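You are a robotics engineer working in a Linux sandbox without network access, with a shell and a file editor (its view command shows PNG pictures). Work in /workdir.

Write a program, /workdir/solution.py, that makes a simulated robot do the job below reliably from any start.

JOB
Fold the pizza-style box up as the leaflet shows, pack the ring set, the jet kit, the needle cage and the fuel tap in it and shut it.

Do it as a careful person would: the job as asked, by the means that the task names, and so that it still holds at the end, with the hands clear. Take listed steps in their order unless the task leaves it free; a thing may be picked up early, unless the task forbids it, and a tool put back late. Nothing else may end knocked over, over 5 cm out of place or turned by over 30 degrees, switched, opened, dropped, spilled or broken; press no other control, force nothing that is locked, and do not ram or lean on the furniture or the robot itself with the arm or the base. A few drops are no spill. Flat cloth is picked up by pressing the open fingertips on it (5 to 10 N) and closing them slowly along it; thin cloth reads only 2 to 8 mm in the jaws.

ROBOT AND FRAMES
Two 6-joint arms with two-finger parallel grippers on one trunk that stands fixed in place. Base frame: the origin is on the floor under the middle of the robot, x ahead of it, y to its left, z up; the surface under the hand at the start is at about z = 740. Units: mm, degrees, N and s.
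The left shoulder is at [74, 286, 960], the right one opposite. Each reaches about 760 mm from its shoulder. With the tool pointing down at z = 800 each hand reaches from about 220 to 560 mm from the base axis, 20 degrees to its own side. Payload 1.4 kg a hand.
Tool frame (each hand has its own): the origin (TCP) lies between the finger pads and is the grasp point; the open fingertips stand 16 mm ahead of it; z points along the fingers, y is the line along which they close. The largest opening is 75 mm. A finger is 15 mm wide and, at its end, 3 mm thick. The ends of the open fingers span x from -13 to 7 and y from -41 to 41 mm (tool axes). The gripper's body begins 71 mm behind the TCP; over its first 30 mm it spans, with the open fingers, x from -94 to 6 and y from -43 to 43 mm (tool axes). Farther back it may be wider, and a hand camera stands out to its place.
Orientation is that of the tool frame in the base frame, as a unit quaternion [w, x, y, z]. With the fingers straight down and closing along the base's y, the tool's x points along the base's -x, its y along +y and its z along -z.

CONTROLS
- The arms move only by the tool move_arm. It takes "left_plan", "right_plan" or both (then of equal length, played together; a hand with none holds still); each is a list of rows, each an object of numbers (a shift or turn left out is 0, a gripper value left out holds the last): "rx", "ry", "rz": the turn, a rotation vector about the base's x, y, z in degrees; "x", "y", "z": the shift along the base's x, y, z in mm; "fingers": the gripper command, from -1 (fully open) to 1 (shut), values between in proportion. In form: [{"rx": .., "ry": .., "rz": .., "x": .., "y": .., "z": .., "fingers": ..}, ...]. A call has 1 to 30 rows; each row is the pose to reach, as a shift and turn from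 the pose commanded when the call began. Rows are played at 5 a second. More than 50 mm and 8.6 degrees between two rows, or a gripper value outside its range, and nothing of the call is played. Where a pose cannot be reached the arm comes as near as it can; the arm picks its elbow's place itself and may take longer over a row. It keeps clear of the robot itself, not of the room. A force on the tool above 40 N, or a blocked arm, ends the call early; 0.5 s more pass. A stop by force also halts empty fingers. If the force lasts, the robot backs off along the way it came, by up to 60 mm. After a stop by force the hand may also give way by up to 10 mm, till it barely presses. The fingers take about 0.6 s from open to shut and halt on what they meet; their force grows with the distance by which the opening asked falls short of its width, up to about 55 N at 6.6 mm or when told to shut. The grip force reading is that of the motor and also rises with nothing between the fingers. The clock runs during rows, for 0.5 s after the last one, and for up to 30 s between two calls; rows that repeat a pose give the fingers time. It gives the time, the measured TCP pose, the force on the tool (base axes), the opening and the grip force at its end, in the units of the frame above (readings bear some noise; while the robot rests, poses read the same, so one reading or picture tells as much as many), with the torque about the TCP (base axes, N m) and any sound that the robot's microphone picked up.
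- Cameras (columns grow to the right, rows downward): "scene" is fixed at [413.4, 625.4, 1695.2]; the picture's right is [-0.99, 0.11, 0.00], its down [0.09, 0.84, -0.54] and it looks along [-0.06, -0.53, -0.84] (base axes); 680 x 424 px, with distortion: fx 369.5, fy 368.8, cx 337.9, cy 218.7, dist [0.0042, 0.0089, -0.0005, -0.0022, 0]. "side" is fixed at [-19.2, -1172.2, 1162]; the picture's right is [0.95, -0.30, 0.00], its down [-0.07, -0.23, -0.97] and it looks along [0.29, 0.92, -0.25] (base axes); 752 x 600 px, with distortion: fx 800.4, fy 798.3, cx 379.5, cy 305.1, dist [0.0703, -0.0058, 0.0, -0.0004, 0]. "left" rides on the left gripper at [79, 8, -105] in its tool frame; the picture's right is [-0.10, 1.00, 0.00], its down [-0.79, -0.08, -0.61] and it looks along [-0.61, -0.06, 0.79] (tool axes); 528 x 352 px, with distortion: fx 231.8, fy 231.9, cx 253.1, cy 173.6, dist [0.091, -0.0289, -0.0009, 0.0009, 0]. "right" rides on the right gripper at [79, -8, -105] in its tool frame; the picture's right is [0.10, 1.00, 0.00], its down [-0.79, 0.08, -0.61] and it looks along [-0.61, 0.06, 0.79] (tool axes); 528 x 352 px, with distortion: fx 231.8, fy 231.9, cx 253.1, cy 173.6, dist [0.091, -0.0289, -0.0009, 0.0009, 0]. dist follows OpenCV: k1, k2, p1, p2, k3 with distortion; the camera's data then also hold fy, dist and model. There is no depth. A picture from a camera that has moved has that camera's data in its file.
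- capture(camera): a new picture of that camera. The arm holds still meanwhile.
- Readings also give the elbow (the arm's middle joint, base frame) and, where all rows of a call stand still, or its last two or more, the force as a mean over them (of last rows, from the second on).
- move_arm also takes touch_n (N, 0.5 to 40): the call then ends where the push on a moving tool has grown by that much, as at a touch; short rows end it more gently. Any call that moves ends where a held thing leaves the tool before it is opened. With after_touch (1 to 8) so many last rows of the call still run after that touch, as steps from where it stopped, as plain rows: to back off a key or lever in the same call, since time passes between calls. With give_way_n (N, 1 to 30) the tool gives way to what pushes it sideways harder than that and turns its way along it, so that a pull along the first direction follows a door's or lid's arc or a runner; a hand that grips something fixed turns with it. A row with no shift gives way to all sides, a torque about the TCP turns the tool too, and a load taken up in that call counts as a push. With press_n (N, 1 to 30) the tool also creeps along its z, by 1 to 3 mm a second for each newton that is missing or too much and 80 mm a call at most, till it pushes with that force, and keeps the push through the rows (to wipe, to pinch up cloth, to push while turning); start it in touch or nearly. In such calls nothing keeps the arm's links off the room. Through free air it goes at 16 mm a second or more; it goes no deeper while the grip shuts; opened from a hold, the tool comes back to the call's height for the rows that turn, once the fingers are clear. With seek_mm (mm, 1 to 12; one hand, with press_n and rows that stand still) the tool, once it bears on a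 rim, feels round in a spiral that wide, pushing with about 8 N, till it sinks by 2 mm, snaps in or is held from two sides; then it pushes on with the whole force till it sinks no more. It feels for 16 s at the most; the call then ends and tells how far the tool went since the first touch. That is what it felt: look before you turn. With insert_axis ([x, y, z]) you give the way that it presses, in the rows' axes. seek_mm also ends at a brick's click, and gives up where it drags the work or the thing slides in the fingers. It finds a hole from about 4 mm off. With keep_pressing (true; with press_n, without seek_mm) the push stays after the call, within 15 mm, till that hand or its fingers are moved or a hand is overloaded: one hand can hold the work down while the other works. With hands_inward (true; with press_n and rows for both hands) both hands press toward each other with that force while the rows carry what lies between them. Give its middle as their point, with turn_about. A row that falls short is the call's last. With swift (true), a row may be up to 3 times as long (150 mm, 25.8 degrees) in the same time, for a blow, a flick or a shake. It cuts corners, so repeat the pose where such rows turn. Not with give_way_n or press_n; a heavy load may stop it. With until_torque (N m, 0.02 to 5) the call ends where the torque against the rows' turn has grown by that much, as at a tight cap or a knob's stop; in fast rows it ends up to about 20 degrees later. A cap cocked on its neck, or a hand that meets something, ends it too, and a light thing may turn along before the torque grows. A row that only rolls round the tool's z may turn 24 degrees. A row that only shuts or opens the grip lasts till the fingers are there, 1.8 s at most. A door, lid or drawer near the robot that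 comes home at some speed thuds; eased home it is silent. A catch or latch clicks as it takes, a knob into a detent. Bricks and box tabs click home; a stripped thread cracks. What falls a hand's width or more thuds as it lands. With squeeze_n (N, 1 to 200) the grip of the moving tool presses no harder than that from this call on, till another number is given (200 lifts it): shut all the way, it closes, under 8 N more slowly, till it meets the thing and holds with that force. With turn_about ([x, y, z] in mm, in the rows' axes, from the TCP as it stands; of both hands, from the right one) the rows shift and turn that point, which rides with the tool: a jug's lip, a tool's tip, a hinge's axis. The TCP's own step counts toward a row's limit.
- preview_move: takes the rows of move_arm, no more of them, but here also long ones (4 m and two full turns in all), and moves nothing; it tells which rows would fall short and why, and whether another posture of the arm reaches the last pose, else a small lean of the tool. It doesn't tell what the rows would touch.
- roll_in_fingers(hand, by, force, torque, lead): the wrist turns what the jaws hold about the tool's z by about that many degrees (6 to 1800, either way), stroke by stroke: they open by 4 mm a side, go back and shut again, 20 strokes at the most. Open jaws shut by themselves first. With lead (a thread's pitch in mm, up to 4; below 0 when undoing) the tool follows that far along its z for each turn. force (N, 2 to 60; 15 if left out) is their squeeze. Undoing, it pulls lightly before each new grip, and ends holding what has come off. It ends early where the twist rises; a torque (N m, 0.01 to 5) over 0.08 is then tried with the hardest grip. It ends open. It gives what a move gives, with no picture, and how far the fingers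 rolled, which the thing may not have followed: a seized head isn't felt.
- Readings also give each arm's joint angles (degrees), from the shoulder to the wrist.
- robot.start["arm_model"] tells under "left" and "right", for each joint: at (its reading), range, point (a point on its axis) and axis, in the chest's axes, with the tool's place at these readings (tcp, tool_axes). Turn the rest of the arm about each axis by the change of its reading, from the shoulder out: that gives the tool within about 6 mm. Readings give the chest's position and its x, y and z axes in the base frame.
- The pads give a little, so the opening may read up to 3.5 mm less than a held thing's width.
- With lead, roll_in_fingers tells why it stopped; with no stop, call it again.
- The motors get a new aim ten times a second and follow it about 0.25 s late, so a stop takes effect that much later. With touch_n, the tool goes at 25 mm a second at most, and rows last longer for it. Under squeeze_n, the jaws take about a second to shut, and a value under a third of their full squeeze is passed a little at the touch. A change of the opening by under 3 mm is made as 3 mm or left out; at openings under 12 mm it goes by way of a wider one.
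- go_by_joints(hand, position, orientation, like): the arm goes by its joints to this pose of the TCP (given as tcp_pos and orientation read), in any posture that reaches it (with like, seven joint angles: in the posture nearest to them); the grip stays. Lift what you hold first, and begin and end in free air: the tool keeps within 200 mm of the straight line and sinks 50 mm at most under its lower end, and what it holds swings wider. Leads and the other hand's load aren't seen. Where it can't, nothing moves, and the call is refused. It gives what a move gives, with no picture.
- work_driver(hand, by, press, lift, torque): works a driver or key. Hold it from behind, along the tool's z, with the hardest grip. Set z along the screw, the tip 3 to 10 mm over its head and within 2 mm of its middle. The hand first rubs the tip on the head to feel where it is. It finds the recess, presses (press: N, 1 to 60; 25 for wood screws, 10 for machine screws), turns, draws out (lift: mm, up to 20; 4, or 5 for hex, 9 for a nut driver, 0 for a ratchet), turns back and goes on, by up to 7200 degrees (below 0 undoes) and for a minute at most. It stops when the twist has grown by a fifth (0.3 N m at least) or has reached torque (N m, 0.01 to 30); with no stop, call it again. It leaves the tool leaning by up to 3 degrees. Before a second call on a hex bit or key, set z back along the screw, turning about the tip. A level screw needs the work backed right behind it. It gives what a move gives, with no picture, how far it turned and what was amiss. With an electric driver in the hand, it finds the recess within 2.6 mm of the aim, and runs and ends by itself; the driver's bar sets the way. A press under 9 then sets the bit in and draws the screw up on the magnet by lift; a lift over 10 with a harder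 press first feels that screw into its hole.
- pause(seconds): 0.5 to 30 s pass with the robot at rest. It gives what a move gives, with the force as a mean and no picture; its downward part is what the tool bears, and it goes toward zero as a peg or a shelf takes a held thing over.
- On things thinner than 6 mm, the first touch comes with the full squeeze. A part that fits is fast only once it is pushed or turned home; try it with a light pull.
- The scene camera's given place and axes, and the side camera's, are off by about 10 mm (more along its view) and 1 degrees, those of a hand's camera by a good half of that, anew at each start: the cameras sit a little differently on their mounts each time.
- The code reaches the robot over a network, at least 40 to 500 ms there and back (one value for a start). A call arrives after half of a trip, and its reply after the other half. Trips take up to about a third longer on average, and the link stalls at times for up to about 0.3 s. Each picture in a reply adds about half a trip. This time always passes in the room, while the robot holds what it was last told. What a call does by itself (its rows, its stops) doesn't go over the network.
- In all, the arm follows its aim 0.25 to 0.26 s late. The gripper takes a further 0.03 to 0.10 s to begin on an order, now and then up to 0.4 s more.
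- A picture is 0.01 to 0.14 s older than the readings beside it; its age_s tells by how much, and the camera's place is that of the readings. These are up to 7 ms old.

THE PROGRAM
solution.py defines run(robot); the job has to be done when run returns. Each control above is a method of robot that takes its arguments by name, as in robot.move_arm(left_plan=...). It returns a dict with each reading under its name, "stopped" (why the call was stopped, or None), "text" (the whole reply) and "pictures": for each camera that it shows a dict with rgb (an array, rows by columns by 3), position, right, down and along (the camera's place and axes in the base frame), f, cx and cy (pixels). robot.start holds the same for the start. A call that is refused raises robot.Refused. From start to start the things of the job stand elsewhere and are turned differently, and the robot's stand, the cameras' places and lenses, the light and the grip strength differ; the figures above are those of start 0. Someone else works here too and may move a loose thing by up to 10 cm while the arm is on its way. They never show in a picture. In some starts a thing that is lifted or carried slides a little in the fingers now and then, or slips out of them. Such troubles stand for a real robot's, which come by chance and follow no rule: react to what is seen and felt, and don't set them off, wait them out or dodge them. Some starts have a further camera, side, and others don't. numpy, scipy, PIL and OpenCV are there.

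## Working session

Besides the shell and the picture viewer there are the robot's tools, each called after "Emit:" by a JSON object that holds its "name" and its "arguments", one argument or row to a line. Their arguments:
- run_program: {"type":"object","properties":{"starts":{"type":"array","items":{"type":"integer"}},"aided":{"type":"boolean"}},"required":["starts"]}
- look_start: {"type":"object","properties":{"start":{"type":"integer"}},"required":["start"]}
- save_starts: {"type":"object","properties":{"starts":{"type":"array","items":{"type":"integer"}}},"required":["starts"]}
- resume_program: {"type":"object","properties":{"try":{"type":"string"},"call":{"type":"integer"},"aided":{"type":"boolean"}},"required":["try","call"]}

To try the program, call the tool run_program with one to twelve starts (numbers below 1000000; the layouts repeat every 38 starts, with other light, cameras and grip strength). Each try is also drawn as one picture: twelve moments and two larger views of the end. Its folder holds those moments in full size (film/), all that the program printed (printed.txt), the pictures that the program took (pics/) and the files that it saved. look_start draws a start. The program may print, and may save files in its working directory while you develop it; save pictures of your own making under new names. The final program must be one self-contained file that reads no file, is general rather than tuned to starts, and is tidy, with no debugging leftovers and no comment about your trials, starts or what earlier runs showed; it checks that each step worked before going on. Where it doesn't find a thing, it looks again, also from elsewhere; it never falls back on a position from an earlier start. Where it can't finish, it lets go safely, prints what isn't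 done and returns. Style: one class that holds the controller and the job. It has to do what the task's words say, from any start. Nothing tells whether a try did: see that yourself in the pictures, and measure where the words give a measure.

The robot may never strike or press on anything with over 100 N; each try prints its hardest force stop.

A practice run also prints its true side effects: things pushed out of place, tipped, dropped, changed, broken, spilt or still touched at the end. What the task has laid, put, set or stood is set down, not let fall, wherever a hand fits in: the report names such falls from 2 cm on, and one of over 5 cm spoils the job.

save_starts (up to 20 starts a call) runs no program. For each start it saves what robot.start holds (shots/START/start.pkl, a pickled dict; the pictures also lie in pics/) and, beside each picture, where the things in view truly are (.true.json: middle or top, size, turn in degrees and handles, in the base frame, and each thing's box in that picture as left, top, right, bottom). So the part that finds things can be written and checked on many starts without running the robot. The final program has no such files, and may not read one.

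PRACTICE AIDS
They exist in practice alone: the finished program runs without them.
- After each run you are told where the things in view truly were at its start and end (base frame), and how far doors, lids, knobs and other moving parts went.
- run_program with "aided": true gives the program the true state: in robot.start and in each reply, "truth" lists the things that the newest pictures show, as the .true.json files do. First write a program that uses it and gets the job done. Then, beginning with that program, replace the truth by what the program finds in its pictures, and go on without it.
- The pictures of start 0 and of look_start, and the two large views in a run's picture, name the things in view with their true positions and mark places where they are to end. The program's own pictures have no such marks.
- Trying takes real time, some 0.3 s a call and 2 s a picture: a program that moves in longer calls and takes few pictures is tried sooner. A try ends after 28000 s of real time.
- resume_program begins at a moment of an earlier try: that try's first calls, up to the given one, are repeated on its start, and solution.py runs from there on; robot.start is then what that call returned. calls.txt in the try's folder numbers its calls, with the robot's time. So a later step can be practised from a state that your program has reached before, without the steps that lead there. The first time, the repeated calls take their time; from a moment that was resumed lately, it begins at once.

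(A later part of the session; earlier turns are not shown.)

```bash
cd /workdir && cat src/c_control.py
```

```text
# ---------------------------------------------------------------- the controller and the job

# What is estimated: the box's pose, each arm's joint and place errors, the fixed cameras' errors, the creases' angles.
BOX, PLACE = np.arange(6), np.array([0, 1, 5])
ERRORS = {"left": np.arange(6, 15), "right": np.arange(15, 24), "scene": np.arange(24, 30), "side": np.arange(30, 36)}
ANGLE = {name: 36 + i for i, name in enumerate(CREASES)}
DOUBT = np.r_[30, 30, 0.3, 0.05, 0.05, 8, np.tile([1.2, 1.5, 1.5, 2.5, 2.5, 2.5, 2, 2, 2], 2),
              np.tile([10, 10, 10, 1, 1, 1], 2), np.full(len(CREASES), 0.2)]


class Unfinished(Exception):
    """A step of the job could not be done."""


class BoxPacker:
    def __init__(self, robot):
        self.robot, self.reply = robot, robot.start
        self.state, self.cov = np.zeros(len(DOUBT)), np.diag(DOUBT ** 2)
        self.state[2] = TABLE
        self.mount = {h: (CAMERA_AXES[h], vec(79, 8 * SIDE[h], -105)) for h in HANDS}
        self.sent = {h: self.reading(h) for h in HANDS}     # the pose last commanded
        self.aim = {h: self.joints(h) for h in HANDS}       # the joint readings last aimed at
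        self.way = {h: np.zeros(6) for h in HANDS}          # the way each joint last went
        self.load = {h: np.zeros(6) for h in HANDS}         # the push last asked for, and its place in the tool frame
        self.adrift = dict.fromkeys(HANDS, 0.0)             # the variance that a stop has left in the commanded joints
        self.holder = None
        self.leaflet = None
        self.parts = []

    # ------------------------------------------------------------ where things are

    def reading(self, hand):
        w, x, y, z = self.reply[hand + "_orientation"]
        return vec(*self.reply[hand + "_tcp_pos"]), Rotation.from_quat([x, y, z, w]).as_matrix()

    def joints(self, hand):
        return inverse(hand, *self.reading(hand))[0]

    def width(self, hand):
        return self.reply[hand + "_width"]

    def box(self):
        return self.state[:3].copy(), rz(self.state[5]) @ ry(self.state[4]) @ rx(self.state[3])

    def angles(self):
        return {name: self.state[i] for name, i in ANGLE.items()}

    def arm(self, hand, q=None):
        """Like forward, but where the arm truly is when its joints read q."""
        error = self.state[ERRORS[hand]]
        p, R, places, axes = forward(hand, (self.joints(hand) - SLACK * self.way[hand] if q is None else q) + error[:6])
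        return p + error[6:], R, places + error[6:], axes

    def pose(self, hand, q=None):
        """The tool's true pose in the box frame."""
        (origin, axes), (p, R) = self.box(), self.arm(hand, q)[:2]
        return (p - origin) @ axes, axes.T @ R

    def solve(self, hand, p, R):
        """The joint readings for a true pose in the box frame, and their room."""
        (origin, axes), error = self.box(), self.state[ERRORS[hand]]
        q = inverse(hand, origin + axes @ p - error[6:], axes @ R)
        return q[0] - error[:6], q[1]

    def doubt(self, indices, spread):
        self.cov[indices, indices] += np.square(spread)

    def expect(self, name, angle, spread):
        """Forgets what was known about a crease's angle."""
        i = ANGLE[name]
        self.state[i], self.cov[i], self.cov[:, i] = angle, 0, 0
        self.cov[i, i] = spread ** 2

    # ------------------------------------------------------------ moving

    def give(self, hand, q, load):
        """How far the joints yield to a push (box frame) at a place on the tool."""
        p, R, places, axes = forward(hand, q)
        return np.degrees(np.cross(axes, p + R @ load[3:] - places) @ (self.box()[1] @ load[:3]) / 1000 / STIFFNESS)

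    def commands(self, hand, path, loads, rows):
        """The poses to command so that the soft joints, with their friction and the load, follow a path."""
        poses, last, way = [], self.joints(hand) - SLACK * self.way[hand], np.zeros(6)
        for i in range(rows):
            q, load = path[min(i, len(path) - 1)], loads[min(i, len(loads) - 1)]
            moves = abs(q - last) > 0.05
            way, last = np.where(moves, np.sign(q - last), way), np.where(moves, q, last)
            places, give = forward(hand, q)[2], self.give(hand, q, load)
            burden = 0.022 * np.linalg.norm((places[3] + places[4] - 2 * places[1])[:2]) / 2 - give[1]
            command = q + SAG + (FRICTION + SLACK + vec(0, 0.1, 0, 0, 0, 0) * abs(burden)) * way + give
            poses.append(forward(hand, np.clip(command, LIMITS[:, 0] + 0.5, LIMITS[:, 1] - 0.5))[:2])
        self.aim[hand], self.load[hand], self.way[hand] = q, load, np.where(way != 0, way, self.way[hand])
        return poses

    def play(self, paths, widths={}, loads={}, rest=1, free=False, **options):
        """Plays paths of joint readings with their openings and loads; False if the robot cut them short."""
        rows, start = max(map(len, paths.values())) + rest, {h: self.joints(h) for h in paths}
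        poses = {h: [self.sent[h]] + self.commands(h, path, np.atleast_2d(loads.get(h, self.load[h])), rows)
                 for h, path in paths.items()}
        steps = []
        for i in range(rows):
            moves = {h: (*P[i], P[i + 1][0] - P[i][0], turn_of(P[i + 1][1] @ P[i][1].T)) for h, P in poses.items()}
            n = 1 + int(max(max(np.linalg.norm(shift) / 49, np.linalg.norm(rot) / 8.5) for _, _, shift, rot in moves.values()))
            steps += [(i, {h: (p + shift * k / n, turn(rot * k / n) @ R) for h, (p, R, shift, rot) in moves.items()})
                      for k in range(1, n + 1)]
        whole = True
        while steps and whole:
            part, steps, plans = steps[:30], steps[30:], {}
            for h in paths:
                (p0, R0), plans[h + "_plan"] = self.sent[h], []
                for i, step in part:
                    row = dict(zip(("x", "y", "z", "rx", "ry", "rz"), np.r_[step[h][0] - p0, turn_of(step[h][1] @ R0.T)].tolist()))
                    if widths.get(h) is not None:
                        row["fingers"] = float(np.clip(1 - 2 * np.take(widths[h], i, mode="clip") / OPEN, -1, 1))
                    plans[h + "_plan"].append(row)
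                self.sent[h] = part[-1][1][h]
            self.reply = self.robot.move_arm(**plans, **options)
            for h in HANDS:
                if self.reply["stopped"] or any(key.startswith(h + " hand out of reach") for key in self.reply):
                    self.resume(h)
                    whole = False
        for h in paths:
            moved = np.minimum(abs(self.joints(h) - start[h]), 30)
            self.doubt(ERRORS[h][:6], np.sqrt(0.003 * moved + 0.0001 * moved ** 2) + np.minimum(moved, 0.3) * vec(2, 2, 2, 4, 4, 4) / 10)
            if free and whole and rest and self.adrift[h] > 0.01:
                gain = self.adrift[h] / (self.adrift[h] + 0.05 + 0.1 * (moved.max() > 12))
                short = (self.aim[h] + SLACK * self.way[h] - self.joints(h)) * (moved > 0.1)
                self.sent[h] = forward(h, inverse(h, *self.sent[h])[0] - gain * short)[:2]
                self.adrift[h] *= 1 - gain
        return whole

    def follow(self, hand, poses, width=None, load=None, **options):
        """Moves one hand through poses in the box frame."""
        return self.play({hand: [self.nearest(hand, *pose) for pose in poses]}, {hand: width},
                         {} if load is None else {hand: load}, **options)

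    def grip(self, hand, width, squeeze=200):
        """Moves the fingers alone and returns their opening."""
        self.reply = self.robot.move_arm(**{hand + "_plan": [{"fingers": 1 - 2 * width / OPEN}]}, squeeze_n=squeeze)
        if self.reply["stopped"]:
            self.resume(*HANDS)
        return self.width(hand)

    def resume(self, *hands):
        """Takes up the measured poses as the commanded ones, as the robot does after a stop."""
        for h in hands:
            self.sent[h], self.aim[h], self.adrift[h], self.load[h] = self.reading(h), self.joints(h), 4.0, np.zeros(6)

    def steer(self, hand, poses, widths, loads, ends):
        """Like follow, but in parts that end at these rows; each part makes up for the lag that the last one left."""
        offset = np.zeros(3)
        for a, b in zip((0, *ends), (*ends, len(poses))):
            self.follow(hand, [(p + offset, R) for p, R in poses[a:b]], widths[a:b], loads[a:b])
            offset = np.clip(offset + 0.7 * (poses[b - 1][0] - self.pose(hand)[0]), -10, 10)

    def line(self, start, end, step=30):
        (p0, R0), (p, R) = start, end
        rot = turn_of(R @ R0.T)
        n = 1 + int(max(np.linalg.norm(p - p0), 5 * np.linalg.norm(rot)) / step)
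        return [(p0 + (p - p0) * k / n, turn(rot * k / n) @ R0) for k in range(1, n + 1)]

    def go(self, hand, p, R, width=None, load=None, step=30, **options):
        return self.follow(hand, self.line(self.pose(hand, self.aim[hand]), (p, R), step), width, load, **options)

    def nearest(self, hand, p, R):
        """Joint readings that put the tool at p, leaning it outward from R as far as that needs."""
        q, room = self.solve(hand, p, R)
        if room > 0:
            return q
        level = self.box()[1].T @ forward(hand, q)[3][1]
        tries = [self.solve(hand, p, turn(-level * lean) @ R) for lean in range(0, 61, 4)]
        return next((q for q, room in tries if room > 2), max(tries, key=lambda t: t[1])[0])

    # ------------------------------------------------------------ keeping clear

    def obstacles(self, angles={}, touched=()):
        """The raised panels, with these angles changed: axes, shifts, bounds, rim points, and which may be touched."""
        axes, shifts = frames({**self.angles(), **angles})
        rims = np.einsum("nij,nj->ni", axes[EDGE_PANEL], np.c_[EDGE_AT, np.full(len(EDGE_AT), CARD / 2)]) + shifts[EDGE_PANEL]
        raised, touched = np.isin(range(len(NAMES)), EDGE_PANEL[rims[:, 2] > 6]), np.isin(NAMES, touched)
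        return (axes[raised], shifts[raised], LOW[raised], HIGH[raised], touched[raised],
                rims[raised[EDGE_PANEL]], touched[EDGE_PANEL][raised[EDGE_PANEL]])

    def clearance(self, hand, q, width, obstacles):
        """The room round a hand to the table, the box and what stands near; the fingers' ends need less."""
        (origin, box), (p, R) = self.box(), self.pose(hand, q)
        axes, shifts, low, high, touched, rims, rim_touched = obstacles
        own = hand_points(width)
        points, rims = own @ R.T + p, (rims - p) @ R
        room = (points[8:, 2] + np.interp(own[8:, 2], (-20, 10), (0, 12))).min()
        if len(rims):
            gaps = box_distance(np.einsum("pni,pij->pnj", points - shifts[:, None], axes), low[:, None], high[:, None])
            for gap, z, touch in ((gaps, own[:, 2], touched[:, None]), (hand_distance(rims, width) - CARD / 2, rims[:, 2], rim_touched)):
                room = min(room, (gap + np.where(touch, np.interp(z, (-45, -15), (3, 25)), np.interp(z, (-30, 10), (-4, 0)))).min())
        centres, radii = balls(hand, q)
        room = min(room, (box_distance(centres, *CROSSBAR) - radii).min() - 12)
        if self.leaflet is not None:
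            foot, leaning, size = self.leaflet
            room = min(room, (box_distance((centres - foot) @ leaning, *size) - radii).min() - 5)
        return room

    def rate(self, hand, poses, widths, obstacles):
        """How well a hand can take these poses: the least of its margins, counted up to what is ample, and its joints."""
        path, worst = [], 12
        for pose in poses:
            q, room = self.solve(hand, *pose)
            path.append(q)
            worst = min(worst, room * 1.5 - 3)
            if worst <= 0:
                return worst, path
        for i, q in enumerate(path):
            worst = worst > 0 and min(worst, self.clearance(hand, q, np.take(widths, i, mode="clip"), obstacles[min(i, len(obstacles) - 1)]))
        return worst, path

    def route(self, hand, goal, height):
        """Joint path up to a height, across and down to the goal."""
        ends = []
        for q in (self.aim[hand], goal):
            p, R = self.pose(hand, q)
            n = int(np.ceil(max(0, height - p[2]) / 35))
            ends.append([q] + [self.nearest(hand, p + UP * (height - p[2]) * k / n, R) for k in range(1, n + 1)])
        a, b = ends[0][-1], ends[1][-1]
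        (p0, R0), (p1, R1) = forward(hand, a)[:2], forward(hand, b)[:2]
        n = 1 + int(max(np.linalg.norm(p1 - p0) / 42, np.linalg.norm(turn_of(R1 @ R0.T)) / 7.5, abs(b - a).max() / 8))
        across = list(np.linspace(a, b, n + 1)[1:])
        return ends[0][1:] + across + ends[1][-2::-1], across[:-1]

    def park(self, hand):
        origin, axes = self.box()
        place = vec(300, 400 * SIDE[hand], TABLE + 190)
        self.travel(hand, self.nearest(hand, (place - origin) @ axes, axes.T @ ry(-15) @ DOWN), rest=0, alone=True)

    def make_room(self, hand, path):
        """Parks the other hand if it is near this hand's path."""
        other = OTHER[hand]
        if min(gap_between(balls(hand, q), balls(other, self.aim[other])) for q in path) < 45:
            self.let_go()
            self.park(other)

    def travel(self, hand, goal, width=None, rest=2, alone=False, later=()):
        """Brings a hand to these joint readings over everything in the way, first parking the other hand if it is near."""
        if self.holder == hand:
            self.holder = None
        opening = self.width(hand) if width is None else width
        near = np.linalg.norm(self.pose(hand, goal)[0] - self.pose(hand)[0]) < 80 and abs(goal - self.aim[hand]).max() < 30
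        best, obstacles = None, self.obstacles()
        for height in (0,) * bool(near) + (85, 120, 170, 230, 290):
            path, across = self.route(hand, goal, height)
            room = min([25] + [self.clearance(hand, q, max(opening, self.width(hand)), obstacles) for q in across])
            if best is None or room > best[0]:
                best = room, path
            if room > 10:
                break
        path = best[1]
        if not alone and self.holder is None:
            self.make_room(hand, [*path, *later])
        widths = None if width is None else [self.width(hand)] * min(2, len(path) - 1) + [width]
        return self.play({hand: path}, {hand: widths}, {hand: np.zeros(6)}, rest=rest, free=True)
```

```bash
cd /workdir && cat src/d_look.py src/g_front.py dev.py lg.sh
```

```text
    # ------------------------------------------------------------ looking

    def capture(self, camera):
        return self.robot.capture(camera=camera)["pictures"][camera]

    def camera(self, name, pic):
        """A camera's true axes and place, and the axis and the pivot (none for a shift) of each of its errors."""
        if name in HANDS:
            p, R, places, axes = self.arm(name)
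            return R @ self.mount[name][0], p + R @ self.mount[name][1], [*zip(axes, places), *((a, None) for a in np.eye(3))]
        error = self.state[ERRORS[name]]
        c, R = pic["position"] + error[:3], turn(turn_of(np.array([pic["right"], pic["down"], pic["along"]]).T))
        return turn(error[3:]) @ R, c, [(a, pivot) for pivot in (None, c) for a in np.eye(3)]

    def panels(self):
        """The panels' axes and shifts in the base frame."""
        (origin, axes), (Rs, shifts) = self.box(), frames(self.angles())
        return axes @ Rs, origin + shifts @ axes.T

    def hidden(self, name, pic):
        """Where the hands and the arms stand in a picture."""
        R, c, _ = self.camera(name, pic)
        mask = own_hand_mask(pic, self.mount[name], self.width(name)) if name in HANDS else np.zeros(pic["rgb"].shape[:2], np.uint8)
        for hand in (h for h in HANDS if h != name):
            p, tool, places, _ = self.arm(hand)
            points = hand_points(self.width(hand)) @ tool.T + p
            cube = np.array(list(product((-45, 45), repeat=3)))
            for lump in (points[:48], points[48:], *(np.vstack([a + cube, b + cube]) for a, b in zip(places[1:4], places[2:5]))):
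                lump = lump[((lump - c) @ R)[:, 2] > 15]
                if len(lump) > 2:
                    cv2.fillConvexPoly(mask, cv2.convexHull(project(pic, lump, R, c).clip(-3000, 3000).astype(np.int32)), 1)
        return cv2.dilate(mask, np.ones((3, 3), np.uint8)).astype(np.float32)

    def match_edges(self, name, pic, layers, span):
        """Seeks each edge that should show within span pixels of its place."""
        (R, c, _), (axes, shifts), (warmth, light, mask) = self.camera(name, pic), self.panels(), layers
        Rs, ts, on_crease = axes[EDGE_PANEL], shifts[EDGE_PANEL], EDGE_IS_CREASE
        from_above = ((c - ts) * Rs[:, :, 2]).sum(1) > CARD / 2
        way = np.einsum("nij,nj->ni", Rs[:, :, :2], EDGE_WAY)
        outward = np.cross(way, Rs[:, :, 2])
        local = np.c_[EDGE_AT, CARD * from_above]
        points = np.einsum("nij,nj->ni", Rs, local) + ts
        u, depth = project(pic, points, R, c), (points - c) @ R
        along = unit(project(pic, points + way, R, c) - u + 1e-9)
        normal = along[:, ::-1] * (-1, 1)
        scale = ((project(pic, points + outward, R, c) - u) * normal).sum(1)
        normal, scale = normal * np.sign(scale)[:, None], abs(scale)
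        due = (depth[:, 2] > 20) & (np.hypot(depth[:, 0], depth[:, 1]) < 1.5 * depth[:, 2]) & (scale > 0.12)
        due &= (u > 3).all(1) & (u < vec(*mask.shape[::-1]) - 4).all(1) & (sample(mask, u[:, None])[:, 0] < 0.5)
        due &= cast(axes, shifts, c, points - outward * 0.5)[1] > 0.985
        behind = cast(axes, shifts, c, points + outward * np.maximum(2.5, 2 / np.maximum(scale, 0.1))[:, None])[0]
        flat = np.r_[True, abs(self.state[36:]) < 12][EDGE_PANEL]
        due &= np.where(on_crease, flat & from_above & (span <= 8), behind < 0)
        at = np.arange(-span - 1, span + 1.1, 0.5)
        pixels = u[:, None] + normal[:, None] * at[:, None]
        profile, covered = sample(warmth, pixels), sample(mask, pixels) > 0.5
        offset, height = peaks((profile[:, :-4] - profile[:, 4:]) * ~covered[:, 2:-2], at[2:-2], span)
        found = height > 12
        aside, groove = (normal * 3 * scale[:, None])[on_crease, None], 0
        for s in np.linspace(-4, 4, 5):
            line = pixels[on_crease, 2:-2] + (along * s * pic["f"] / depth[:, 2:])[on_crease, None]
            middle = (2 * sample(light, line) + sample(light, line + aside / 3) + sample(light, line - aside / 3)) / 4
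            groove = groove + ((sample(light, line + aside) + sample(light, line - aside)) / 2 / (middle + 1) - 1) / 5
        offset[on_crease], height = peaks(groove, at[2:-2], span)
        found[on_crease] = (height > 0.02) & (height < 0.25) & ~covered[on_crease].any(1)
        keep = due & found
        return (EDGE_PANEL[keep], local[keep], (u + normal * offset[:, None])[keep], normal[keep],
                np.where(on_crease, 0.3, 1)[keep], np.bincount(EDGE_PANEL[due], minlength=len(NAMES)))

    def look(self, name, pic=None, spans=(20, 12, 7, 4, 3)):
        """Fits the box's model to a picture, which corrects the box's pose, its angles and the camera's errors."""
        pic = pic or self.capture(name)
        rgb = cv2.GaussianBlur(pic["rgb"].astype(np.float32), (0, 0), 0.7)
        layers = 1.3 * rgb[..., 0] - rgb[..., 2], rgb[..., 0] + rgb[..., 1], self.hidden(name, pic)
        before, prior = self.state.copy(), np.linalg.inv(self.cov)
        for span in spans:
            panel, local, found, normal, trust, due = self.match_edges(name, pic, layers, span)
            for _ in range(3):
                (R, c, errors), (axes, shifts), (origin, box) = self.camera(name, pic), self.panels(), self.box()
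                points = np.einsum("nij,nj->ni", axes[panel], local) + shifts[panel]
                u = project(pic, points, R, c)
                miss = ((u - found) * normal).sum(1)
                slope = np.stack([((project(pic, points + e / 10, R, c) - u) * normal).sum(1) * 10 for e in np.eye(3)], 1)

                def effect(axis, pivot):
                    return slope @ axis if pivot is None else np.radians((np.cross(axis, points - pivot) * slope).sum(1))

                J = np.zeros((len(miss), len(before)))
                J[:, ERRORS[name]] = -np.array([effect(*error) for error in errors]).T
                J[:, BOX] = np.c_[slope, np.array([effect(axis, origin) for axis in (box[:, 0], box[:, 1], UP)]).T]
                for i, (_, middle, axis, _) in enumerate(list(PANELS.values())[1:]):
                    J[:, 36 + i] = CARRIED_BY[panel, i] * effect(axes[i + 1] @ (*axis, 0), axes[i + 1] @ (*middle, CARD / 2) + shifts[i + 1])
                weight = trust / (1 + (miss * 5 / span) ** 2) / max(1.2, span / 3) ** 2
                information = J.T @ (J * weight[:, None]) + prior
                self.state = self.state - np.linalg.solve(information, J.T @ (weight * miss) + prior @ (self.state - before))
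        self.cov = np.linalg.inv((information + information.T) / 2)
        return np.bincount(panel[abs(miss) < 1.2], minlength=len(NAMES)), due

    def calibrate(self, hand):
        pic = self.capture(hand)
        mount, share = camera_mount(pic, hand, self.width(hand))
        if share > 0.6:
            self.mount[hand] = mount
        self.look(hand, pic)
        return share > 0.6


    def fork(self, flip, lean, along, s, z, tilt, width):
        """The pose whose leading fingertip stands s before the front wall's crease and z over it, with the other finger behind it."""
        middle, axis, out, up = crease("front wall", {})
        closing, pointing = flip * (up * sin(tilt) - out * cos(tilt)), -out * sin(tilt) - up * cos(tilt)
        R = np.c_[np.cross(closing, pointing), closing, pointing] @ ry(lean)
        tip = fingertip(R, pointing) * (1, 0, 1) + (0, flip * width / 2, 0)
        return (middle + axis * along + out * s + up * z - R @ tip, R), tip

    def rolling(self, wall, roll, tilt, gap, force, reach=26):
        """The fork's place, tilt, opening and push for these angles of the front wall and of what hangs on it."""
        top, way = wall + min(0.72 * roll, 90), wall + roll
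        push = vec(-sin(way), cos(way))
        tip = 49 * vec(cos(wall), sin(wall)) + 6.8 * vec(cos(top), sin(top)) + reach * vec(cos(way), sin(way)) - push * CARD / 2
        behind = vec(cos(tilt), -sin(tilt))
        tip += behind * np.interp(way - tilt, (100, 150), (3, 0)) * 1
        width = 0 if gap is None else (gap + CARD / 2 - tip @ (sin(wall), -cos(wall))) / (behind @ (sin(wall), -cos(wall)))
        return (*tip, tilt, np.clip(width, 0, 65), *(push * force if way < 180 else (0, -force)), wall, roll)

    def roll_front(self, k=0):
        """Scoops the front flaps up, lays them over the ears and pinches them till their tabs click."""
        wall, bent = self.angles()["front wall"], self.angles()["wall top"] + self.angles()["inner wall"]
        steps = [self.rolling(wall - 8, bent - 10, 45, 14, 0, 37)]
        for share in np.linspace(0, 1, 8):
            steps.append(self.rolling(wall + (86 - wall) * share, *(np.interp(share, (0, 0.6, 1), values) for values in (
                (bent, 92, 94), (45, 34, 24), (10, 0, 0), (0.5, 2, 2.5), (37, 35, 30)))))
        steps += [self.rolling(*step) for step in ((87, 106, 19, 0, 4, 28), (88, 122, 13, 0, 5, 26), (88, 140, 8, 0, 6, 25), (89, 160, 0, -1, 6, 24), (90, 180, 0, -2, 6, 24))]
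        touched = ["front wall", "wall top", "inner wall", "left front ear", "right front ear"]
        picks = [steps[i] for i in (0, 2, 5, 8, -1)]
        obstacles = [self.obstacles({"front wall": wall, "wall top": top / 2, "inner wall": top / 2}, touched) for *_, wall, top in picks]
        options = []
        for hand, flip, lean, along in product(HANDS, (-1, 1), (-30, -15, 0, 15, 30), (-10, 0, 10)):
            poses = [self.fork(flip, lean, along, *step[:4])[0] for step in picks]
            score, path = self.rate(hand, poses, [step[3] for step in picks], obstacles)
            if score > 0:
                options.append((score - abs(lean) / 5 - abs(along) / 10, hand, path, [(poses[2][0], vec(0, 4, 0))], (flip, lean, along)))
        hand, grip = self.team(options, self.spots("floor"), obstacles[-1:], "reach the front wall with both hands")
        self.note(hand, grip)
        poses, tips = zip(*(self.fork(*grip, *step[:4]) for step in steps))
        loads = [np.r_[0, -step[4], step[5], tip] for step, tip in zip(steps, tips)]
        widths = [step[3] for step in steps]
        p, R = poses[0]
        self.travel(hand, self.nearest(hand, p - R[:, 2] * 25, R), widths[0])
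        self.look(hand)
        self.steer(hand, poses, widths, loads, (1, 3, 5, 7, 8, 9, 10, 11, 12, 13))
        self.follow(hand, [poses[-1]] * 3, 0)
        self.snap(hand)
        p, R = poses[-1]
        self.follow(hand, [(p + UP * z, R) for z in (0, 0, 20, 50, 70)], 30, np.zeros(6), free=True)
        self.snap(hand)
from sol import *
import sol,pickle,time,json
np.set_printoptions(precision=1,suppress=True,linewidth=200)
SH={'left side':'LS','right side':'RS','left front ear':'LFE','right front ear':'RFE','left back ear':'LBE','right back ear':'RBE','front wall':'FW','wall top':'WT','inner wall':'IW','back wall':'BW','lid':'LID','left lid wing':'LW','right lid wing':'RW','lid flap':'FL'}
def log(*a):
    with open('log.txt','a') as f: print(' '.join(' '.join(map(str,a)).split()).replace('[ ','['),file=f)
class Spy:
    def __init__(s,r): s.r=r; s.n=0; s.start=r.start; s.Refused=r.Refused; s.truth={}; s.take(r.start)
    def take(s,rep):
        s.now={t['name']:t for t in rep.get('truth',[])}; s.truth.update(s.now); return rep
    def __getattr__(s,k):
        def f(**kw):
            s.n+=1; return s.take(getattr(s.r,k)(**kw))
        return f
def outline(s,name,pic,sc=2):
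    im=cv2.resize(pic['rgb'],None,fx=sc,fy=sc,interpolation=cv2.INTER_CUBIC); R,c,_=s.camera(name,pic); A,S=s.panels()
    for P,Rp,t in zip(OUTLINES,A,S):
        Q=np.vstack([np.linspace(a,b,max(2,int(np.linalg.norm(a-b)/2))) for a,b in zip(P,np.roll(P,-1,0))])
        X=np.c_[Q,np.full(len(Q),3.*(((c-t)@Rp)[2]>1.5))]@Rp.T+t; vis=cast(A,S,c,X)[1]>.985
        for u in project(pic,X[vis&(((X-c)@R)[:,2]>20)],R,c).clip(-999,2000): cv2.circle(im,tuple(int(v) for v in ((u+.5)*sc-.5)*16),8,(255,0,0),-1,cv2.LINE_AA,4)
    return im[...,::-1]
class Dev(BoxPacker):
    aid=True
    def __init__(s,robot):
        super().__init__(Spy(robot)); s.old={}; log('start',time.strftime('%H:%M:%S'))
    def tang(s,t=None):
        t=s.robot.truth if t is None else t; return {k:t['pizza-style box '+k]['now'] for k in SH if 'pizza-style box '+k in t}
    def tbox(s):
        b=s.robot.truth.get('pizza-style box'); return b and vec(*b['centre'][:2],b['yaw'])
    def usetruth(s):
        s.state[PLACE]=s.tbox(); s.cov[PLACE]=0; s.cov[:,PLACE]=0; s.cov[PLACE,PLACE]=.5
        for k,v in s.tang(s.robot.now).items(): s.expect(k,v,.5)
    def status(s):
        b=s.robot.truth.get('pizza-style box'); t=s.tang(); ch={k:v for k,v in t.items() if abs(v-s.old.get(k,0))>1.4}; s.old.update(ch)
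        return (f"| {b['centre'][0]:.0f} {b['centre'][1]:.0f} {b['yaw']:.0f} {'t%d'%b['tilt'] if b['tilt'] else ''} " if b else '')+' '.join(f'{SH[k]}={v:.0f}' for k,v in ch.items())
    def play(s,paths,*a,**k):
        import inspect
        tag=next((f.function for f in inspect.stack(0)[1:] if f.function not in('follow','go','play','steer')),'')
        ok=super().play(paths,*a,**k); L=s.reply; msg=f"{s.robot.n} {L['t']:.0f}s {tag}"; B=s.box()[1]
        for h in paths:
            p,R=s.pose(h); g,G=s.pose(h,s.aim[h]); msg+=f" {h[0]}:{p.round()} e{p-g} a{turn_of(R@G.T).round()} F{(vec(*L[h+'_force'])@B).round()} w{L[h+'_width']:.0f}/{L[h+'_finger_force']:.0f} D{np.linalg.norm(s.sent[h][0]-s.reading(h)[0]):.0f}".replace('. ',' ').replace('.]',']').replace('-0 ','0 ').replace('-0]','0]')
        extra=[l[:170] for l in L['text'].split('\n') if not l.startswith(('t:','left_','right_','chest','left joints allow','right joints allow','stops so far'))]
        log(msg,s.status(),extra or ''); return ok
    chunk=30; cap={}
    def note(s,*a): a[0]!='top' and log('  ',*a)
    def look(s,name,pic=None,**k):
        pic=pic or s.capture(name); keep=s.dump()
        pickle.dump(dict(name=name,pic=pic,me=keep,reply={k:v for k,v in s.reply.items() if k not in('pictures','truth')},box=s.tbox(),ang=s.tang(s.robot.now),truth=s.robot.now),open(f'look{s.robot.n:03d}.pkl','wb'))
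        if s.aid: s.usetruth()
        before=s.pose(name)[0] if name in HANDS else s.state[PLACE]
        r=super().look(name,pic,**k); t=s.tang(s.robot.now)
        log(s.robot.n,' look',name,f'{r[0].sum()}/{r[1].sum()}','d',(s.pose(name)[0] if name in HANDS else s.state[PLACE])-before,*(['boxerr',s.state[PLACE]-s.tbox()] if s.tbox() is not None else ['box',s.state[PLACE]]),*[f'{SH[k]}={s.angles()[k]:.0f}({v:.0f})' for k,v in t.items() if abs(v-s.angles()[k])>2.5],s.status())
        cv2.imwrite(f'look{s.robot.n:03d}.jpg',outline(s,name,pic)); return r
    def choose(s,options,what):
        o=super().choose(options,what); log('  choose',what,len(options),round(max(x[0] for x in options),1),*[np.round(x[0]) if isinstance(x,tuple) and np.ndim(x[0])==1 else round(x) if isinstance(x,float) else x for x in o if isinstance(x,(str,float,int)) or isinstance(x,tuple) and np.ndim(x[0])==1]); return o
    def team(s,options,*a):
        log('  strokes',[sum(o[1]==h for o in options) for h in HANDS]); return super().team(options,*a)
    def dump(s):
        import copy; return copy.deepcopy({k:v for k,v in s.__dict__.items() if k not in('robot','reply')})
    def mark(s,name):
        pickle.dump((s.dump(),s.robot.n,s.robot.truth,{k:v for k,v in s.reply.items() if k not in('pictures','truth')}),open(f'{name}.pkl','wb')); log('MARK',name,'call',s.robot.n,time.strftime('%H:%M:%S'))
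    def restore(s,f):
        d,s.robot.n,t,s.reply=pickle.load(open('/workdir/runs/'+f+'.pkl','rb')); s.__dict__.update(d); s.robot.truth={**t,**s.robot.truth}
    def first(s):
        s.usetruth()
        for h in HANDS:
            p=vec(-10,30*SIDE[h],115); R=next(s.leanings(h,p,(15,),(0,)))[0]
            s.travel(h,s.nearest(h,p,R)); log('cal',s.calibrate(h),s.mount[h][1])
    def relook(s,f):
        d=pickle.load(open('/workdir/runs/'+f+'.pkl','rb')); s.__dict__.update(d['me']); s.reply=d['reply']; s.robot.n=int(f[-3:]); s.robot.truth={**d['truth'],**s.robot.truth}; s.robot.now=d['truth']; s.look(d['name'],d['pic'])
    def snap(s,*cams):
        for c in cams:
            pic=s.capture(c); keep=s.state.copy(),s.cov.copy(); s.usetruth(); cv2.imwrite(f'look{s.robot.n:03d}.jpg',outline(s,c,pic)); s.state,s.cov=keep
#!/bin/bash
R=$(ls -d /workdir/runs/*|tail -${K:-1}|head -1); echo $R $(date +%T); grep -vE "${V:-^zzz}" $R/log.txt | tail -${1:-60} | cut -c1-${W:-190}
```

```bash
cd /workdir && cat src/e_fold.py
```

```text
    # ------------------------------------------------------------ folding

    def choose(self, options, what):
        """The best of (score, option) pairs."""
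        if not options:
            raise Unfinished(what)
        return max(options, key=lambda pair: pair[0])[1]

    def leanings(self, hand, p, leans=(0, 15, 30), rolls=range(-105, 106, 30), swings=(0,)):
        """Tool axes for a hand at p: leaning out along the arm, swung across it and rolled, each with a small cost."""
        origin, axes = self.box()
        arm = origin + axes @ p - vec(60, 300 * SIDE[hand], 0)
        for lean, swing, roll in product(leans, swings, rolls):
            yield (axes.T @ rz(atan(arm[1], arm[0])) @ ry(-lean) @ rx(swing) @ rz(roll) @ DOWN,
                   (abs(lean) + abs(swing)) / 30 + abs(roll) / 100)

    def holds(self, hand, spots, obstacles):
        """The ways in which a hand can press the blank down: score, spot, pose, and balls where it is and where it is sent."""
        found = []
        for spot in spots:
            for R, cost in self.leanings(hand, spot, (0, 15, 30), swings=(-15, 0, 15)):
                tip = fingertip(R, -UP)
                score, path = self.rate(hand, [(spot - R @ tip, R)], 0, obstacles)
                if score > 2:
                    sunk = path[0] + self.give(hand, path[0], np.r_[-UP * HOLD, tip])
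                    centres, radii = (np.concatenate(part) for part in zip(balls(hand, path[0]), balls(hand, sunk)))
                    if (box_distance(centres, *CROSSBAR) - radii).min() > 15:
                        found.append((score / 2 - cost, spot, (spot - R @ tip, R), centres, radii))
        if self.holder == hand:
            p, R = self.pose(hand, self.aim[hand])
            sunk = self.aim[hand] + self.give(hand, self.aim[hand], self.load[hand])
            spot = p + R @ self.load[hand][3:]
            if min(np.linalg.norm(spot - s) for s in spots) < 20 and self.rate(hand, [(p, R)], 0, obstacles)[0] > 2:
                found.append((8, spot, None, *(np.concatenate(part) for part in zip(balls(hand, self.aim[hand]), balls(hand, sunk)))))
        return found

    def team(self, options, spots, obstacles, what):
        """Picks a stroke from (score, hand, joint path, lines of push, plan) and sets the other hand to hold the blank for it."""
        pairs = []
        for hand in HANDS:
            strokes = sorted((o for o in options if o[1] == hand), key=lambda o: -o[0])[:60]
            holds = self.holds(OTHER[hand], spots, obstacles) if strokes else []
            if not holds:
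                continue
            scores, places, _, centres, radii = (np.array(part, float) if i != 2 else part for i, part in enumerate(zip(*holds)))
            for score, _, path, pushes, plan in strokes:
                own, size = (np.concatenate(part) for part in zip(*(balls(hand, q) for q in path)))
                gap = (cdist(centres.reshape(-1, 3), own) - size - radii.reshape(-1, 1)).reshape(len(holds), -1).min(1)
                twist = np.max([abs(np.cross(at - places, force)[:, 2]) for at, force in pushes], 0)
                total = np.where(gap > 30, score + scores + np.minimum(gap, 60) / 3 - (twist / 200) ** 2, -np.inf)
                if np.isfinite(total.max()):
                    pairs.append((total.max(), (hand, holds[total.argmax()][2], plan, gap[total.argmax()], twist[total.argmax()])))
        hand, pose, plan, *_ = self.choose(pairs, what)
        if pose is not None:
            self.let_go()
            (p, R), tip = pose, fingertip(pose[1], -UP)
            self.travel(OTHER[hand], self.nearest(OTHER[hand], p + UP * 16, R), 0, rest=0)
            poses, loads = self.landing(pose, tip, HOLD, 16)
            self.follow(OTHER[hand], poses, load=loads, rest=0)
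            self.holder = OTHER[hand]
        return hand, plan

    def landing(self, pose, at, force, height):
        """Poses and loads that set the tool down gently from a height and then press with a force."""
        heights, forces = np.arange(height - 6, 0, -5), [*np.arange(0, min(force, 4), 1.3), *np.arange(4, force, 4), force]
        return ([(pose[0] + UP * z, pose[1]) for z in heights] + [pose] * len(forces),
                [np.r_[-UP * f, at] for f in [0] * len(heights) + forces])

    def let_go(self):
        if self.holder:
            hand, self.holder = self.holder, None
            p, R = self.pose(hand, self.aim[hand])
            self.play({hand: [self.aim[hand], self.nearest(hand, p + UP * 25, R)]}, loads={hand: np.zeros(6)}, rest=0)

    def spots(self, name):
        """Where a fingertip may hold the blank while this panel is folded."""
        rows = [-55, -20, 20, 55] + [115, 170, 230] * bool(self.angles()["back wall"] < 10 and name != "front wall")
        return [vec(x, y, CARD) for x in (-45, 0, 45) for y in rows]

    def edge_grip(self, name, flip, lean, along, a, tilt, depth=12):
        """The pose that holds a wall standing at this angle by its faces, with the tool tilted inward over its crease."""
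        middle, axis, out, up = crease(name, self.angles())
        pointing = out * sin(tilt) - up * cos(tilt)
        closing = flip * np.cross(axis, pointing)
        R = np.c_[np.cross(closing, pointing), closing, pointing] @ ry(lean)
        tip = fingertip(R, pointing) * (1, 0, 1)
        return middle + axis * along + (out * cos(a) + up * sin(a)) * (STRADDLE[name][2] - depth) - R @ tip, R

    def iron(self, name, goal=88, force=21, goes=1):
        """Grips a raised wall lightly and presses it down toward the floor, so that it springs back upright."""
        for _ in range(goes):
            start, options = self.angles()[name], []
            obstacles = [self.obstacles({name: a}, [n for n in NAMES if name in lineage(n)]) for a in (start, 125, 160)]
            for hand, flip, lean, along in product(HANDS, (-1, 1), (-20, -10, 0, 10, 20), STRADDLE[name][3]):
                for tilt, last in ((32, 0), (32, 12), (24, 0)):
                    poses = [self.edge_grip(name, flip, lean, along, *pair) for pair in ((start, max(start - 90, -10)), (125, tilt), (160, last))]
                    score, path = self.rate(hand, poses, (30, 3, 10), obstacles)
                    if score > 0:
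                        away = abs(path[0] - self.aim[hand]).max()
                        soft = abs(self.give(hand, path[2], np.r_[-UP * force, 0, 0, TIP])[1:4].sum())
                        options.append((min(score, 8) + (tilt - last - soft) / 3 - abs(lean) / 4 - abs(along) / 50 - min(away, 40) / 10,
                                        (hand, flip, lean, along, tilt, last)))
                        break
            hand, *grip, tilt, last = self.choose(options, f"reach the {name}")
            self.note(self.take_wall(hand, name, grip, 30), self.width(hand))
            top = 90 + tilt
            angles = np.linspace(start + 6, top, 7)
            self.follow(hand, [self.edge_grip(name, *grip, a, max(a - 90, -10)) for a in angles], rest=0,
                        load=[np.r_[-UP * np.interp(a, (100, top), (0, 5)), 0, 0, TIP] for a in angles])
            steps = [(top + 2, 1, 8, 0), (top + 6, 1, 11, 0), (132, 1, 14, 0), (136, 1, 17, 0), (139, 1, 18, 0), (141, 1, 18, 0), (142, 1, 18, 0),
                     (144, 0.8, 18, 14), (147, 0.6, 19, 14), (150, 0.4, 20, 14), (153, 0.2, force, 14), (156, 0, force, 14), (158, 0, force, 14), (158, 0, force, 14)]
            loads = [np.r_[(-crease(name, {})[2] * 0.15 - UP) * f, 0, 0, TIP] for _, _, f, _ in steps]
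            self.follow(hand, [self.edge_grip(name, *grip, a, last + (tilt - last) * share) for a, share, _, _ in steps],
                        [step[3] for step in steps], loads, squeeze_n=10)
            self.snap(hand)
            poses = [self.edge_grip(name, *grip, a, last) for a in (155, 148, 135, 120, 105, 92)]
            poses += [(poses[-1][0] + UP * z, poses[-1][1]) for z in (20, 45, 60)]
            self.follow(hand, poses, [14, 14, 30], [loads[-1] * f for f in (0.6, 0.3, 0.1, 0)], free=True, squeeze_n=200)
            self.doubt(PLACE, (8, 8, 2))
            self.expect(name, goal, 10)
            self.look(hand)

    def ear_grip(self, name, flip, wall, a):
        """The upright pose that holds an ear by its faces, for this angle of its wall and of the ear."""
        middle, axis, out, up = crease(name, {PANELS[name][0]: wall})
        closing = flip * unit((up * cos(a) - out * sin(a)) * (1, 1, 0))
        return middle + (out * cos(a) + up * sin(a)) * 36 + axis * np.sign(axis[2]) * 23, np.c_[np.cross(UP, closing), closing, -UP]

    def turn_ear(self, name, end=152, goes=3):
        """Grips an ear, turns it in well past its place, and brings it back to stand square."""
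        wall = PANELS[name][0]
        for _ in range(goes):
            lean, start = self.angles()[wall], self.angles()[name]
            picks, options = np.linspace(start, end, 7), []
            obstacles = [self.obstacles({name: a, wall: 88}, [name, wall]) for a in picks]
            for hand, flip in product(HANDS, (-1, 1)):
                score, path = self.rate(hand, [self.ear_grip(name, flip, lean if a == start else 87, a) for a in picks], 3, obstacles)
                if score > 0 and abs(np.diff(path, axis=0)).max() < 60:
                    options.append((score - min(abs(path[0] - self.aim[hand]).max(), 60) / 20, hand, path, [(np.zeros(3), np.zeros(3))], flip))
            hand, flip = self.team(options, self.spots(name), obstacles[-1:], f"reach the {name} with both hands")
            p, R = self.ear_grip(name, flip, lean, start)
            self.travel(hand, self.nearest(hand, p + UP * 34, R), 34)
            self.look(hand)
            lean, start = self.angles()[wall], self.angles()[name]
            p, R = self.ear_grip(name, flip, lean, start)
            self.follow(hand, [(p + UP * z, R) for z in (26, 16, 7, 0)], free=True)
            self.note(self.grip(hand, 0, 18))
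            angles = [*np.arange(start + 4, end - 4, 8), end, end]
            self.follow(hand, [self.ear_grip(name, flip, 87, a) for a in angles])
            self.follow(hand, [self.ear_grip(name, flip, 87 if a > 100 else 91, a) for a in (*range(end - 8, 88, -8), 86)])
            p, R = self.pose(hand)
            self.grip(hand, 26)
            self.follow(hand, [(p + UP * z, R) for z in (15, 35, 55)], free=True)
            self.doubt(PLACE, (3, 3, 1))
            self.expect(name, 82, 10)
            self.expect(wall, 88, 5)
            self.look(hand)
            if 72 < self.angles()[name] < 94:
                return
        raise Unfinished(f"turn in the {name}")

    def take_wall(self, hand, name, grip, squeeze):
        """Comes down over a raised wall's edge and grips it."""
        def pose():
            a = self.angles()[name]
            return self.edge_grip(name, *grip, a, np.clip(a - 90, -10, 0))

        self.let_go()
        self.travel(hand, self.nearest(hand, pose()[0] + UP * 35, pose()[1]), 34)
        self.look(hand)
        p, R = pose()
        self.follow(hand, [(p - R[:, 2] * z, R) for z in (26, 16, 7, 0)], free=True)
        return self.grip(hand, 0, squeeze) > 1.2

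    def slide(self, goal, goes=5):
        """Slides and turns the box to a place (x, y, turn in the base frame) by one of its raised sides."""
        def carried(pose, share):
            miss = (goal - self.state[PLACE]) * share
            return rz(miss[2]) @ pose[0] + self.box()[1].T @ vec(*miss[:2], 0), rz(miss[2]) @ pose[1]

        for _ in range(goes):
            if np.linalg.norm((goal - self.state[PLACE]) / (12, 18, 5)) < 1:
                return
            options = []
            for name in (n for n in ("left side", "right side") if self.angles()[n] > 55):
                a = self.angles()[name]
                obstacles = [self.obstacles({}, [n for n in NAMES if name in lineage(n)]), self.obstacles(dict.fromkeys(CREASES, 0))]
                for hand, *grip in product(HANDS, (-1, 1), (-30, -15, 0, 15, 30), (-50, -25, 0, 25, 50)):
                    pose = self.edge_grip(name, *grip, a, np.clip(a - 90, -10, 0))
                    for share in (1, 0.6, 0.3):
                        score, path = self.rate(hand, [pose, carried(pose, share)], 30, obstacles)
                        if score > 2 and abs(path[1] - path[0]).max() < 120:
                            cost = abs(grip[1]) / 8 + abs(grip[2] - 25) / 30 + abs(path[0] - self.aim[hand]).max() / 30
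                            options.append((score + 30 * share - cost, (hand, name, grip, share, path)))
                        if score > 2 or len(path) < 2:
                            break
            hand, name, grip, share, path = self.choose(options, "move the box")
            self.make_room(hand, path)
            if self.take_wall(hand, name, grip, 30):
                p, R = self.pose(hand)
                end = carried((p + UP * 3, R), share)
                self.follow(hand, [(p + UP * 3, R)] + self.line((p + UP * 3, R), end, 20) + [(end[0] - UP * 3, end[1])], free=True)
                (p1, R1), (origin, axes) = self.pose(hand), self.box()
                swing = turn_of(R1 @ R.T)[2]
                self.state[PLACE] += (*(axes @ (p1 - rz(swing) @ p))[:2], swing)
            p, R = self.pose(hand)
            self.grip(hand, 30)
            self.follow(hand, [(p + UP * z, R) for z in (15, 35, 55)], free=True)
            self.doubt(PLACE, (6, 6, 3))
            self.doubt(ANGLE[name], 6)
            self.look(hand)
        raise Unfinished("move the box to where it can be folded")

    def drag(self, shift):
        """Slides the flat blank by a fingertip; the shift is in the base frame."""
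        self.let_go()
        step, obstacles = self.box()[1].T @ vec(*shift, 0), [self.obstacles()]
        options = []
        for hand, spot in product(HANDS, self.spots("floor")):
            for R, cost in self.leanings(hand, spot):
                p = spot - R @ fingertip(R, -UP)
                score, path = self.rate(hand, [(p, R), (p + step, R)], 0, obstacles)
                if score > 2:
                    options.append((score - cost - np.linalg.norm(spot[:2] - (0, 40)) / 30 - abs(path[0] - self.aim[hand]).max() / 30, (hand, (p, R), path)))
        hand, (p, R), path = self.choose(options, "slide the blank")
        self.travel(hand, self.nearest(hand, p + UP * 16, R), 0, rest=0, later=path)
        tip, way = fingertip(R, -UP), self.line((p, R), (p + step, R), 15)
        poses, loads = self.landing((p, R), tip, 8, 16)
        loads += [np.r_[unit(step) * 5 - UP * 8, tip]] * (len(way) + 1) + [np.r_[-UP * 4, tip], np.zeros(6)]
        self.follow(hand, poses + way + [way[-1]] * 3 + [(p + step + UP * z, R) for z in (25, 60)], load=loads, free=True)
        self.state[:2] += shift
        self.doubt(PLACE, (8, 8, 3))
        self.look(hand)

    def straddle(self, name, flip, lean, along, start, end, tilt):
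        """The poses, openings and angles by which one finger folds a panel while the other stands on the card inside its crease."""
        middle, axis, out, up = crease(name, self.angles())
        strip, ahead, length, _ = STRADDLE[name]

        def edge(a, reach=length):
            b = 0.6 * a + ahead
            return vec(strip * cos(b) + reach * cos(a) + 1.5 * sin(a), strip * sin(b) + reach * sin(a) - 1.5 * cos(a) - 1.5)

        inner, first = min(52, OPEN - 5.5 - edge(start)[0]), -2.4 if edge(start)[1] < 8 else 0
        steps, inner = [(first, OPEN, inner, start)], inner - 3
        overlap, reach = min(22, (edge(start) + (inner, 0)) @ (-sin(first), cos(first))), None
        for a in np.linspace(start, end, 2 + int((end - start) / (6 if first else 8))):
            at = edge(a, reach or length) + (inner, 0)
            phi = atan(at[1], at[0])
            if a > tilt + 92 and start < 50:
                break
            if reach is None:
                phi = min(phi - np.degrees(np.arcsin(min(1, overlap / np.linalg.norm(at)))), first + a - start) if a < 90 else tilt
                if phi > tilt + 2 and start < 32:
                    break
                phi = min(phi, tilt, first + a - start)
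                if a > phi + 90:
                    reach = length - at @ (-sin(phi), cos(phi)) / sin(a - phi)
                    at = edge(a, reach) + (inner, 0)
            steps.append((phi, at @ (cos(phi), sin(phi)), inner, a))
        poses = []
        for phi, width, inner, _ in steps:
            closing, pointing = -flip * (out * cos(phi) + up * sin(phi)), out * sin(phi) - up * cos(phi)
            R = np.c_[np.cross(closing, pointing), closing, pointing] @ ry(lean)
            tip = fingertip(R, -up, width, flip) * (1, 0, 1) + (0, flip * width / 2, 0)
            poses.append((middle + axis * along - out * inner + up * (CARD / 2 + 3 * max(0, sin(phi))) - R @ tip, R))
        return poses, [step[1] for step in steps], [step[-1] for step in steps]

    def fold_flat(self, name, goal, goes=8):
        """Folds a panel that hangs on a flat one, in as many goes as it takes till it stays at the goal angle."""
        shares = {name: 0.6, "inner wall": 0.4} if name == "wall top" else {name: 1}
        end, moved = (goal + 9 * len(shares)) / 0.6, [n for n in NAMES if name in lineage(n)]
        for go in range(goes + 1):
            start = sum(self.angles()[n] for n in shares)
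            if start > goal - 4:
                return
            if go == goes:
                raise Unfinished(f"fold the {name}")
            options, obstacles = [], {}
            for hand, flip, lean, along in product(HANDS, (-1, 1), (-20, -10, 0, 10, 20, 35), STRADDLE[name][3]):
                for tilt in (40, 33, 26):
                    poses, widths, angles = self.straddle(name, flip, lean, along, start, end, tilt)
                    picks = 0, len(poses) // 2, -1
                    for a in (angles[i] for i in picks if angles[i] not in obstacles):
                        obstacles[a] = self.obstacles({n: a * share for n, share in shares.items()}, moved)
                    score, path = self.rate(hand, [poses[i] for i in picks], [widths[i] for i in picks], [obstacles[angles[i]] for i in picks])
                    if score > 0:
                        away = abs(path[0] - self.aim[hand]).max()
                        options.append((min(score, 8) + tilt / 3 - abs(lean) / 6 - abs(along) / 100 - min(away, 40) / 10, (hand, flip, lean, along, tilt)))
                        break
            hand, flip, lean, along, tilt = self.choose(options, f"reach the {name}")
            self.let_go()
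            poses, _, _ = self.straddle(name, flip, lean, along, start, end, tilt)
            p, R = poses[0]
            if np.linalg.norm(self.pose(hand)[0] - p - UP * 20) > 55 or start < 12 or np.linalg.norm(turn_of(self.pose(hand)[1] @ R.T)) > 8:
                self.travel(hand, self.nearest(hand, p + UP * 16, R), OPEN, later=[self.solve(hand, *poses[-1])[0]])
                self.look(hand)
            start = sum(self.angles()[n] for n in shares)
            poses, widths, angles = self.straddle(name, flip, lean, along, start, end, tilt)
            tip, flat = fingertip(R, -UP) * (1, 0, 1), start < 12
            down, loads = self.lead_in(hand, *self.landing(poses[0], tip + (0, flip * (10 if flat else 30), 0), 16, 16))
            press = [np.r_[-UP * PRESS, tip + (0, flip * w / 2, 0)] for w in widths[1:]]
            if start < 50:
                self.follow(hand, down + [poses[1]] * 2, [OPEN] * len(down) + [widths[1] - 2], loads, rest=0)
                first = [np.r_[-UP * PRESS, tip + (0, flip * y, 0)] for y in ((12, 20) if flat else (30, 30))]
                self.follow(hand, [poses[1]] * 2 + poses[2:], 0, first + press[1:], rest=0, squeeze_n=16)
            else:
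                self.follow(hand, down + poses[1:2] + poses[1:], [OPEN] * len(down) + [w - 2 for w in widths[1:2] * 2 + widths[1:]],
                            loads + press[:1] + press, rest=2)
            (p, R), width = self.pose(hand), self.width(hand)
            opening = np.linspace(width, OPEN, 2 + int((OPEN - width) / 15))
            back = [(p + R @ (0, flip * (width - w) / 2, 0), R) for w in (*opening[1:], OPEN)]
            press = [np.r_[-UP * 10, tip + (0, flip * w / 2, 0)] for w in (*opening[1:], OPEN)]
            rest = max(start, 0.6 * angles[-1] - 9 * len(shares))
            p, R = self.straddle(name, flip, lean, along, rest, max(end, rest + 10), tilt)[0][0]
            lifted = back[-1][0] + UP * 20, back[-1][1]
            self.follow(hand, back + [lifted] + self.line(lifted, (p + UP * (16 + 40 * sin(rest)), R), 40), opening + 3,
                        press + [np.zeros(6)], free=True, squeeze_n=200)
            self.doubt(PLACE, (5, 5, 1.5))
            for n, share in shares.items():
                self.expect(n, rest * share, 12)
            self.look(hand)

    def lead_in(self, hand, poses, loads):
        """Puts the way from where the hand is before these poses and loads."""
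        here, (p, R) = self.pose(hand, self.aim[hand]), poses[0]
        if here[0][2] - p[2] < 12:
            return poses, loads
        lead = [(vec(*p[:2], here[0][2] - 5), R)]
        lead += self.line(lead[0], (p + UP * 6, R), 16)
        return lead + poses, [np.zeros(6)] * len(lead) + loads
```

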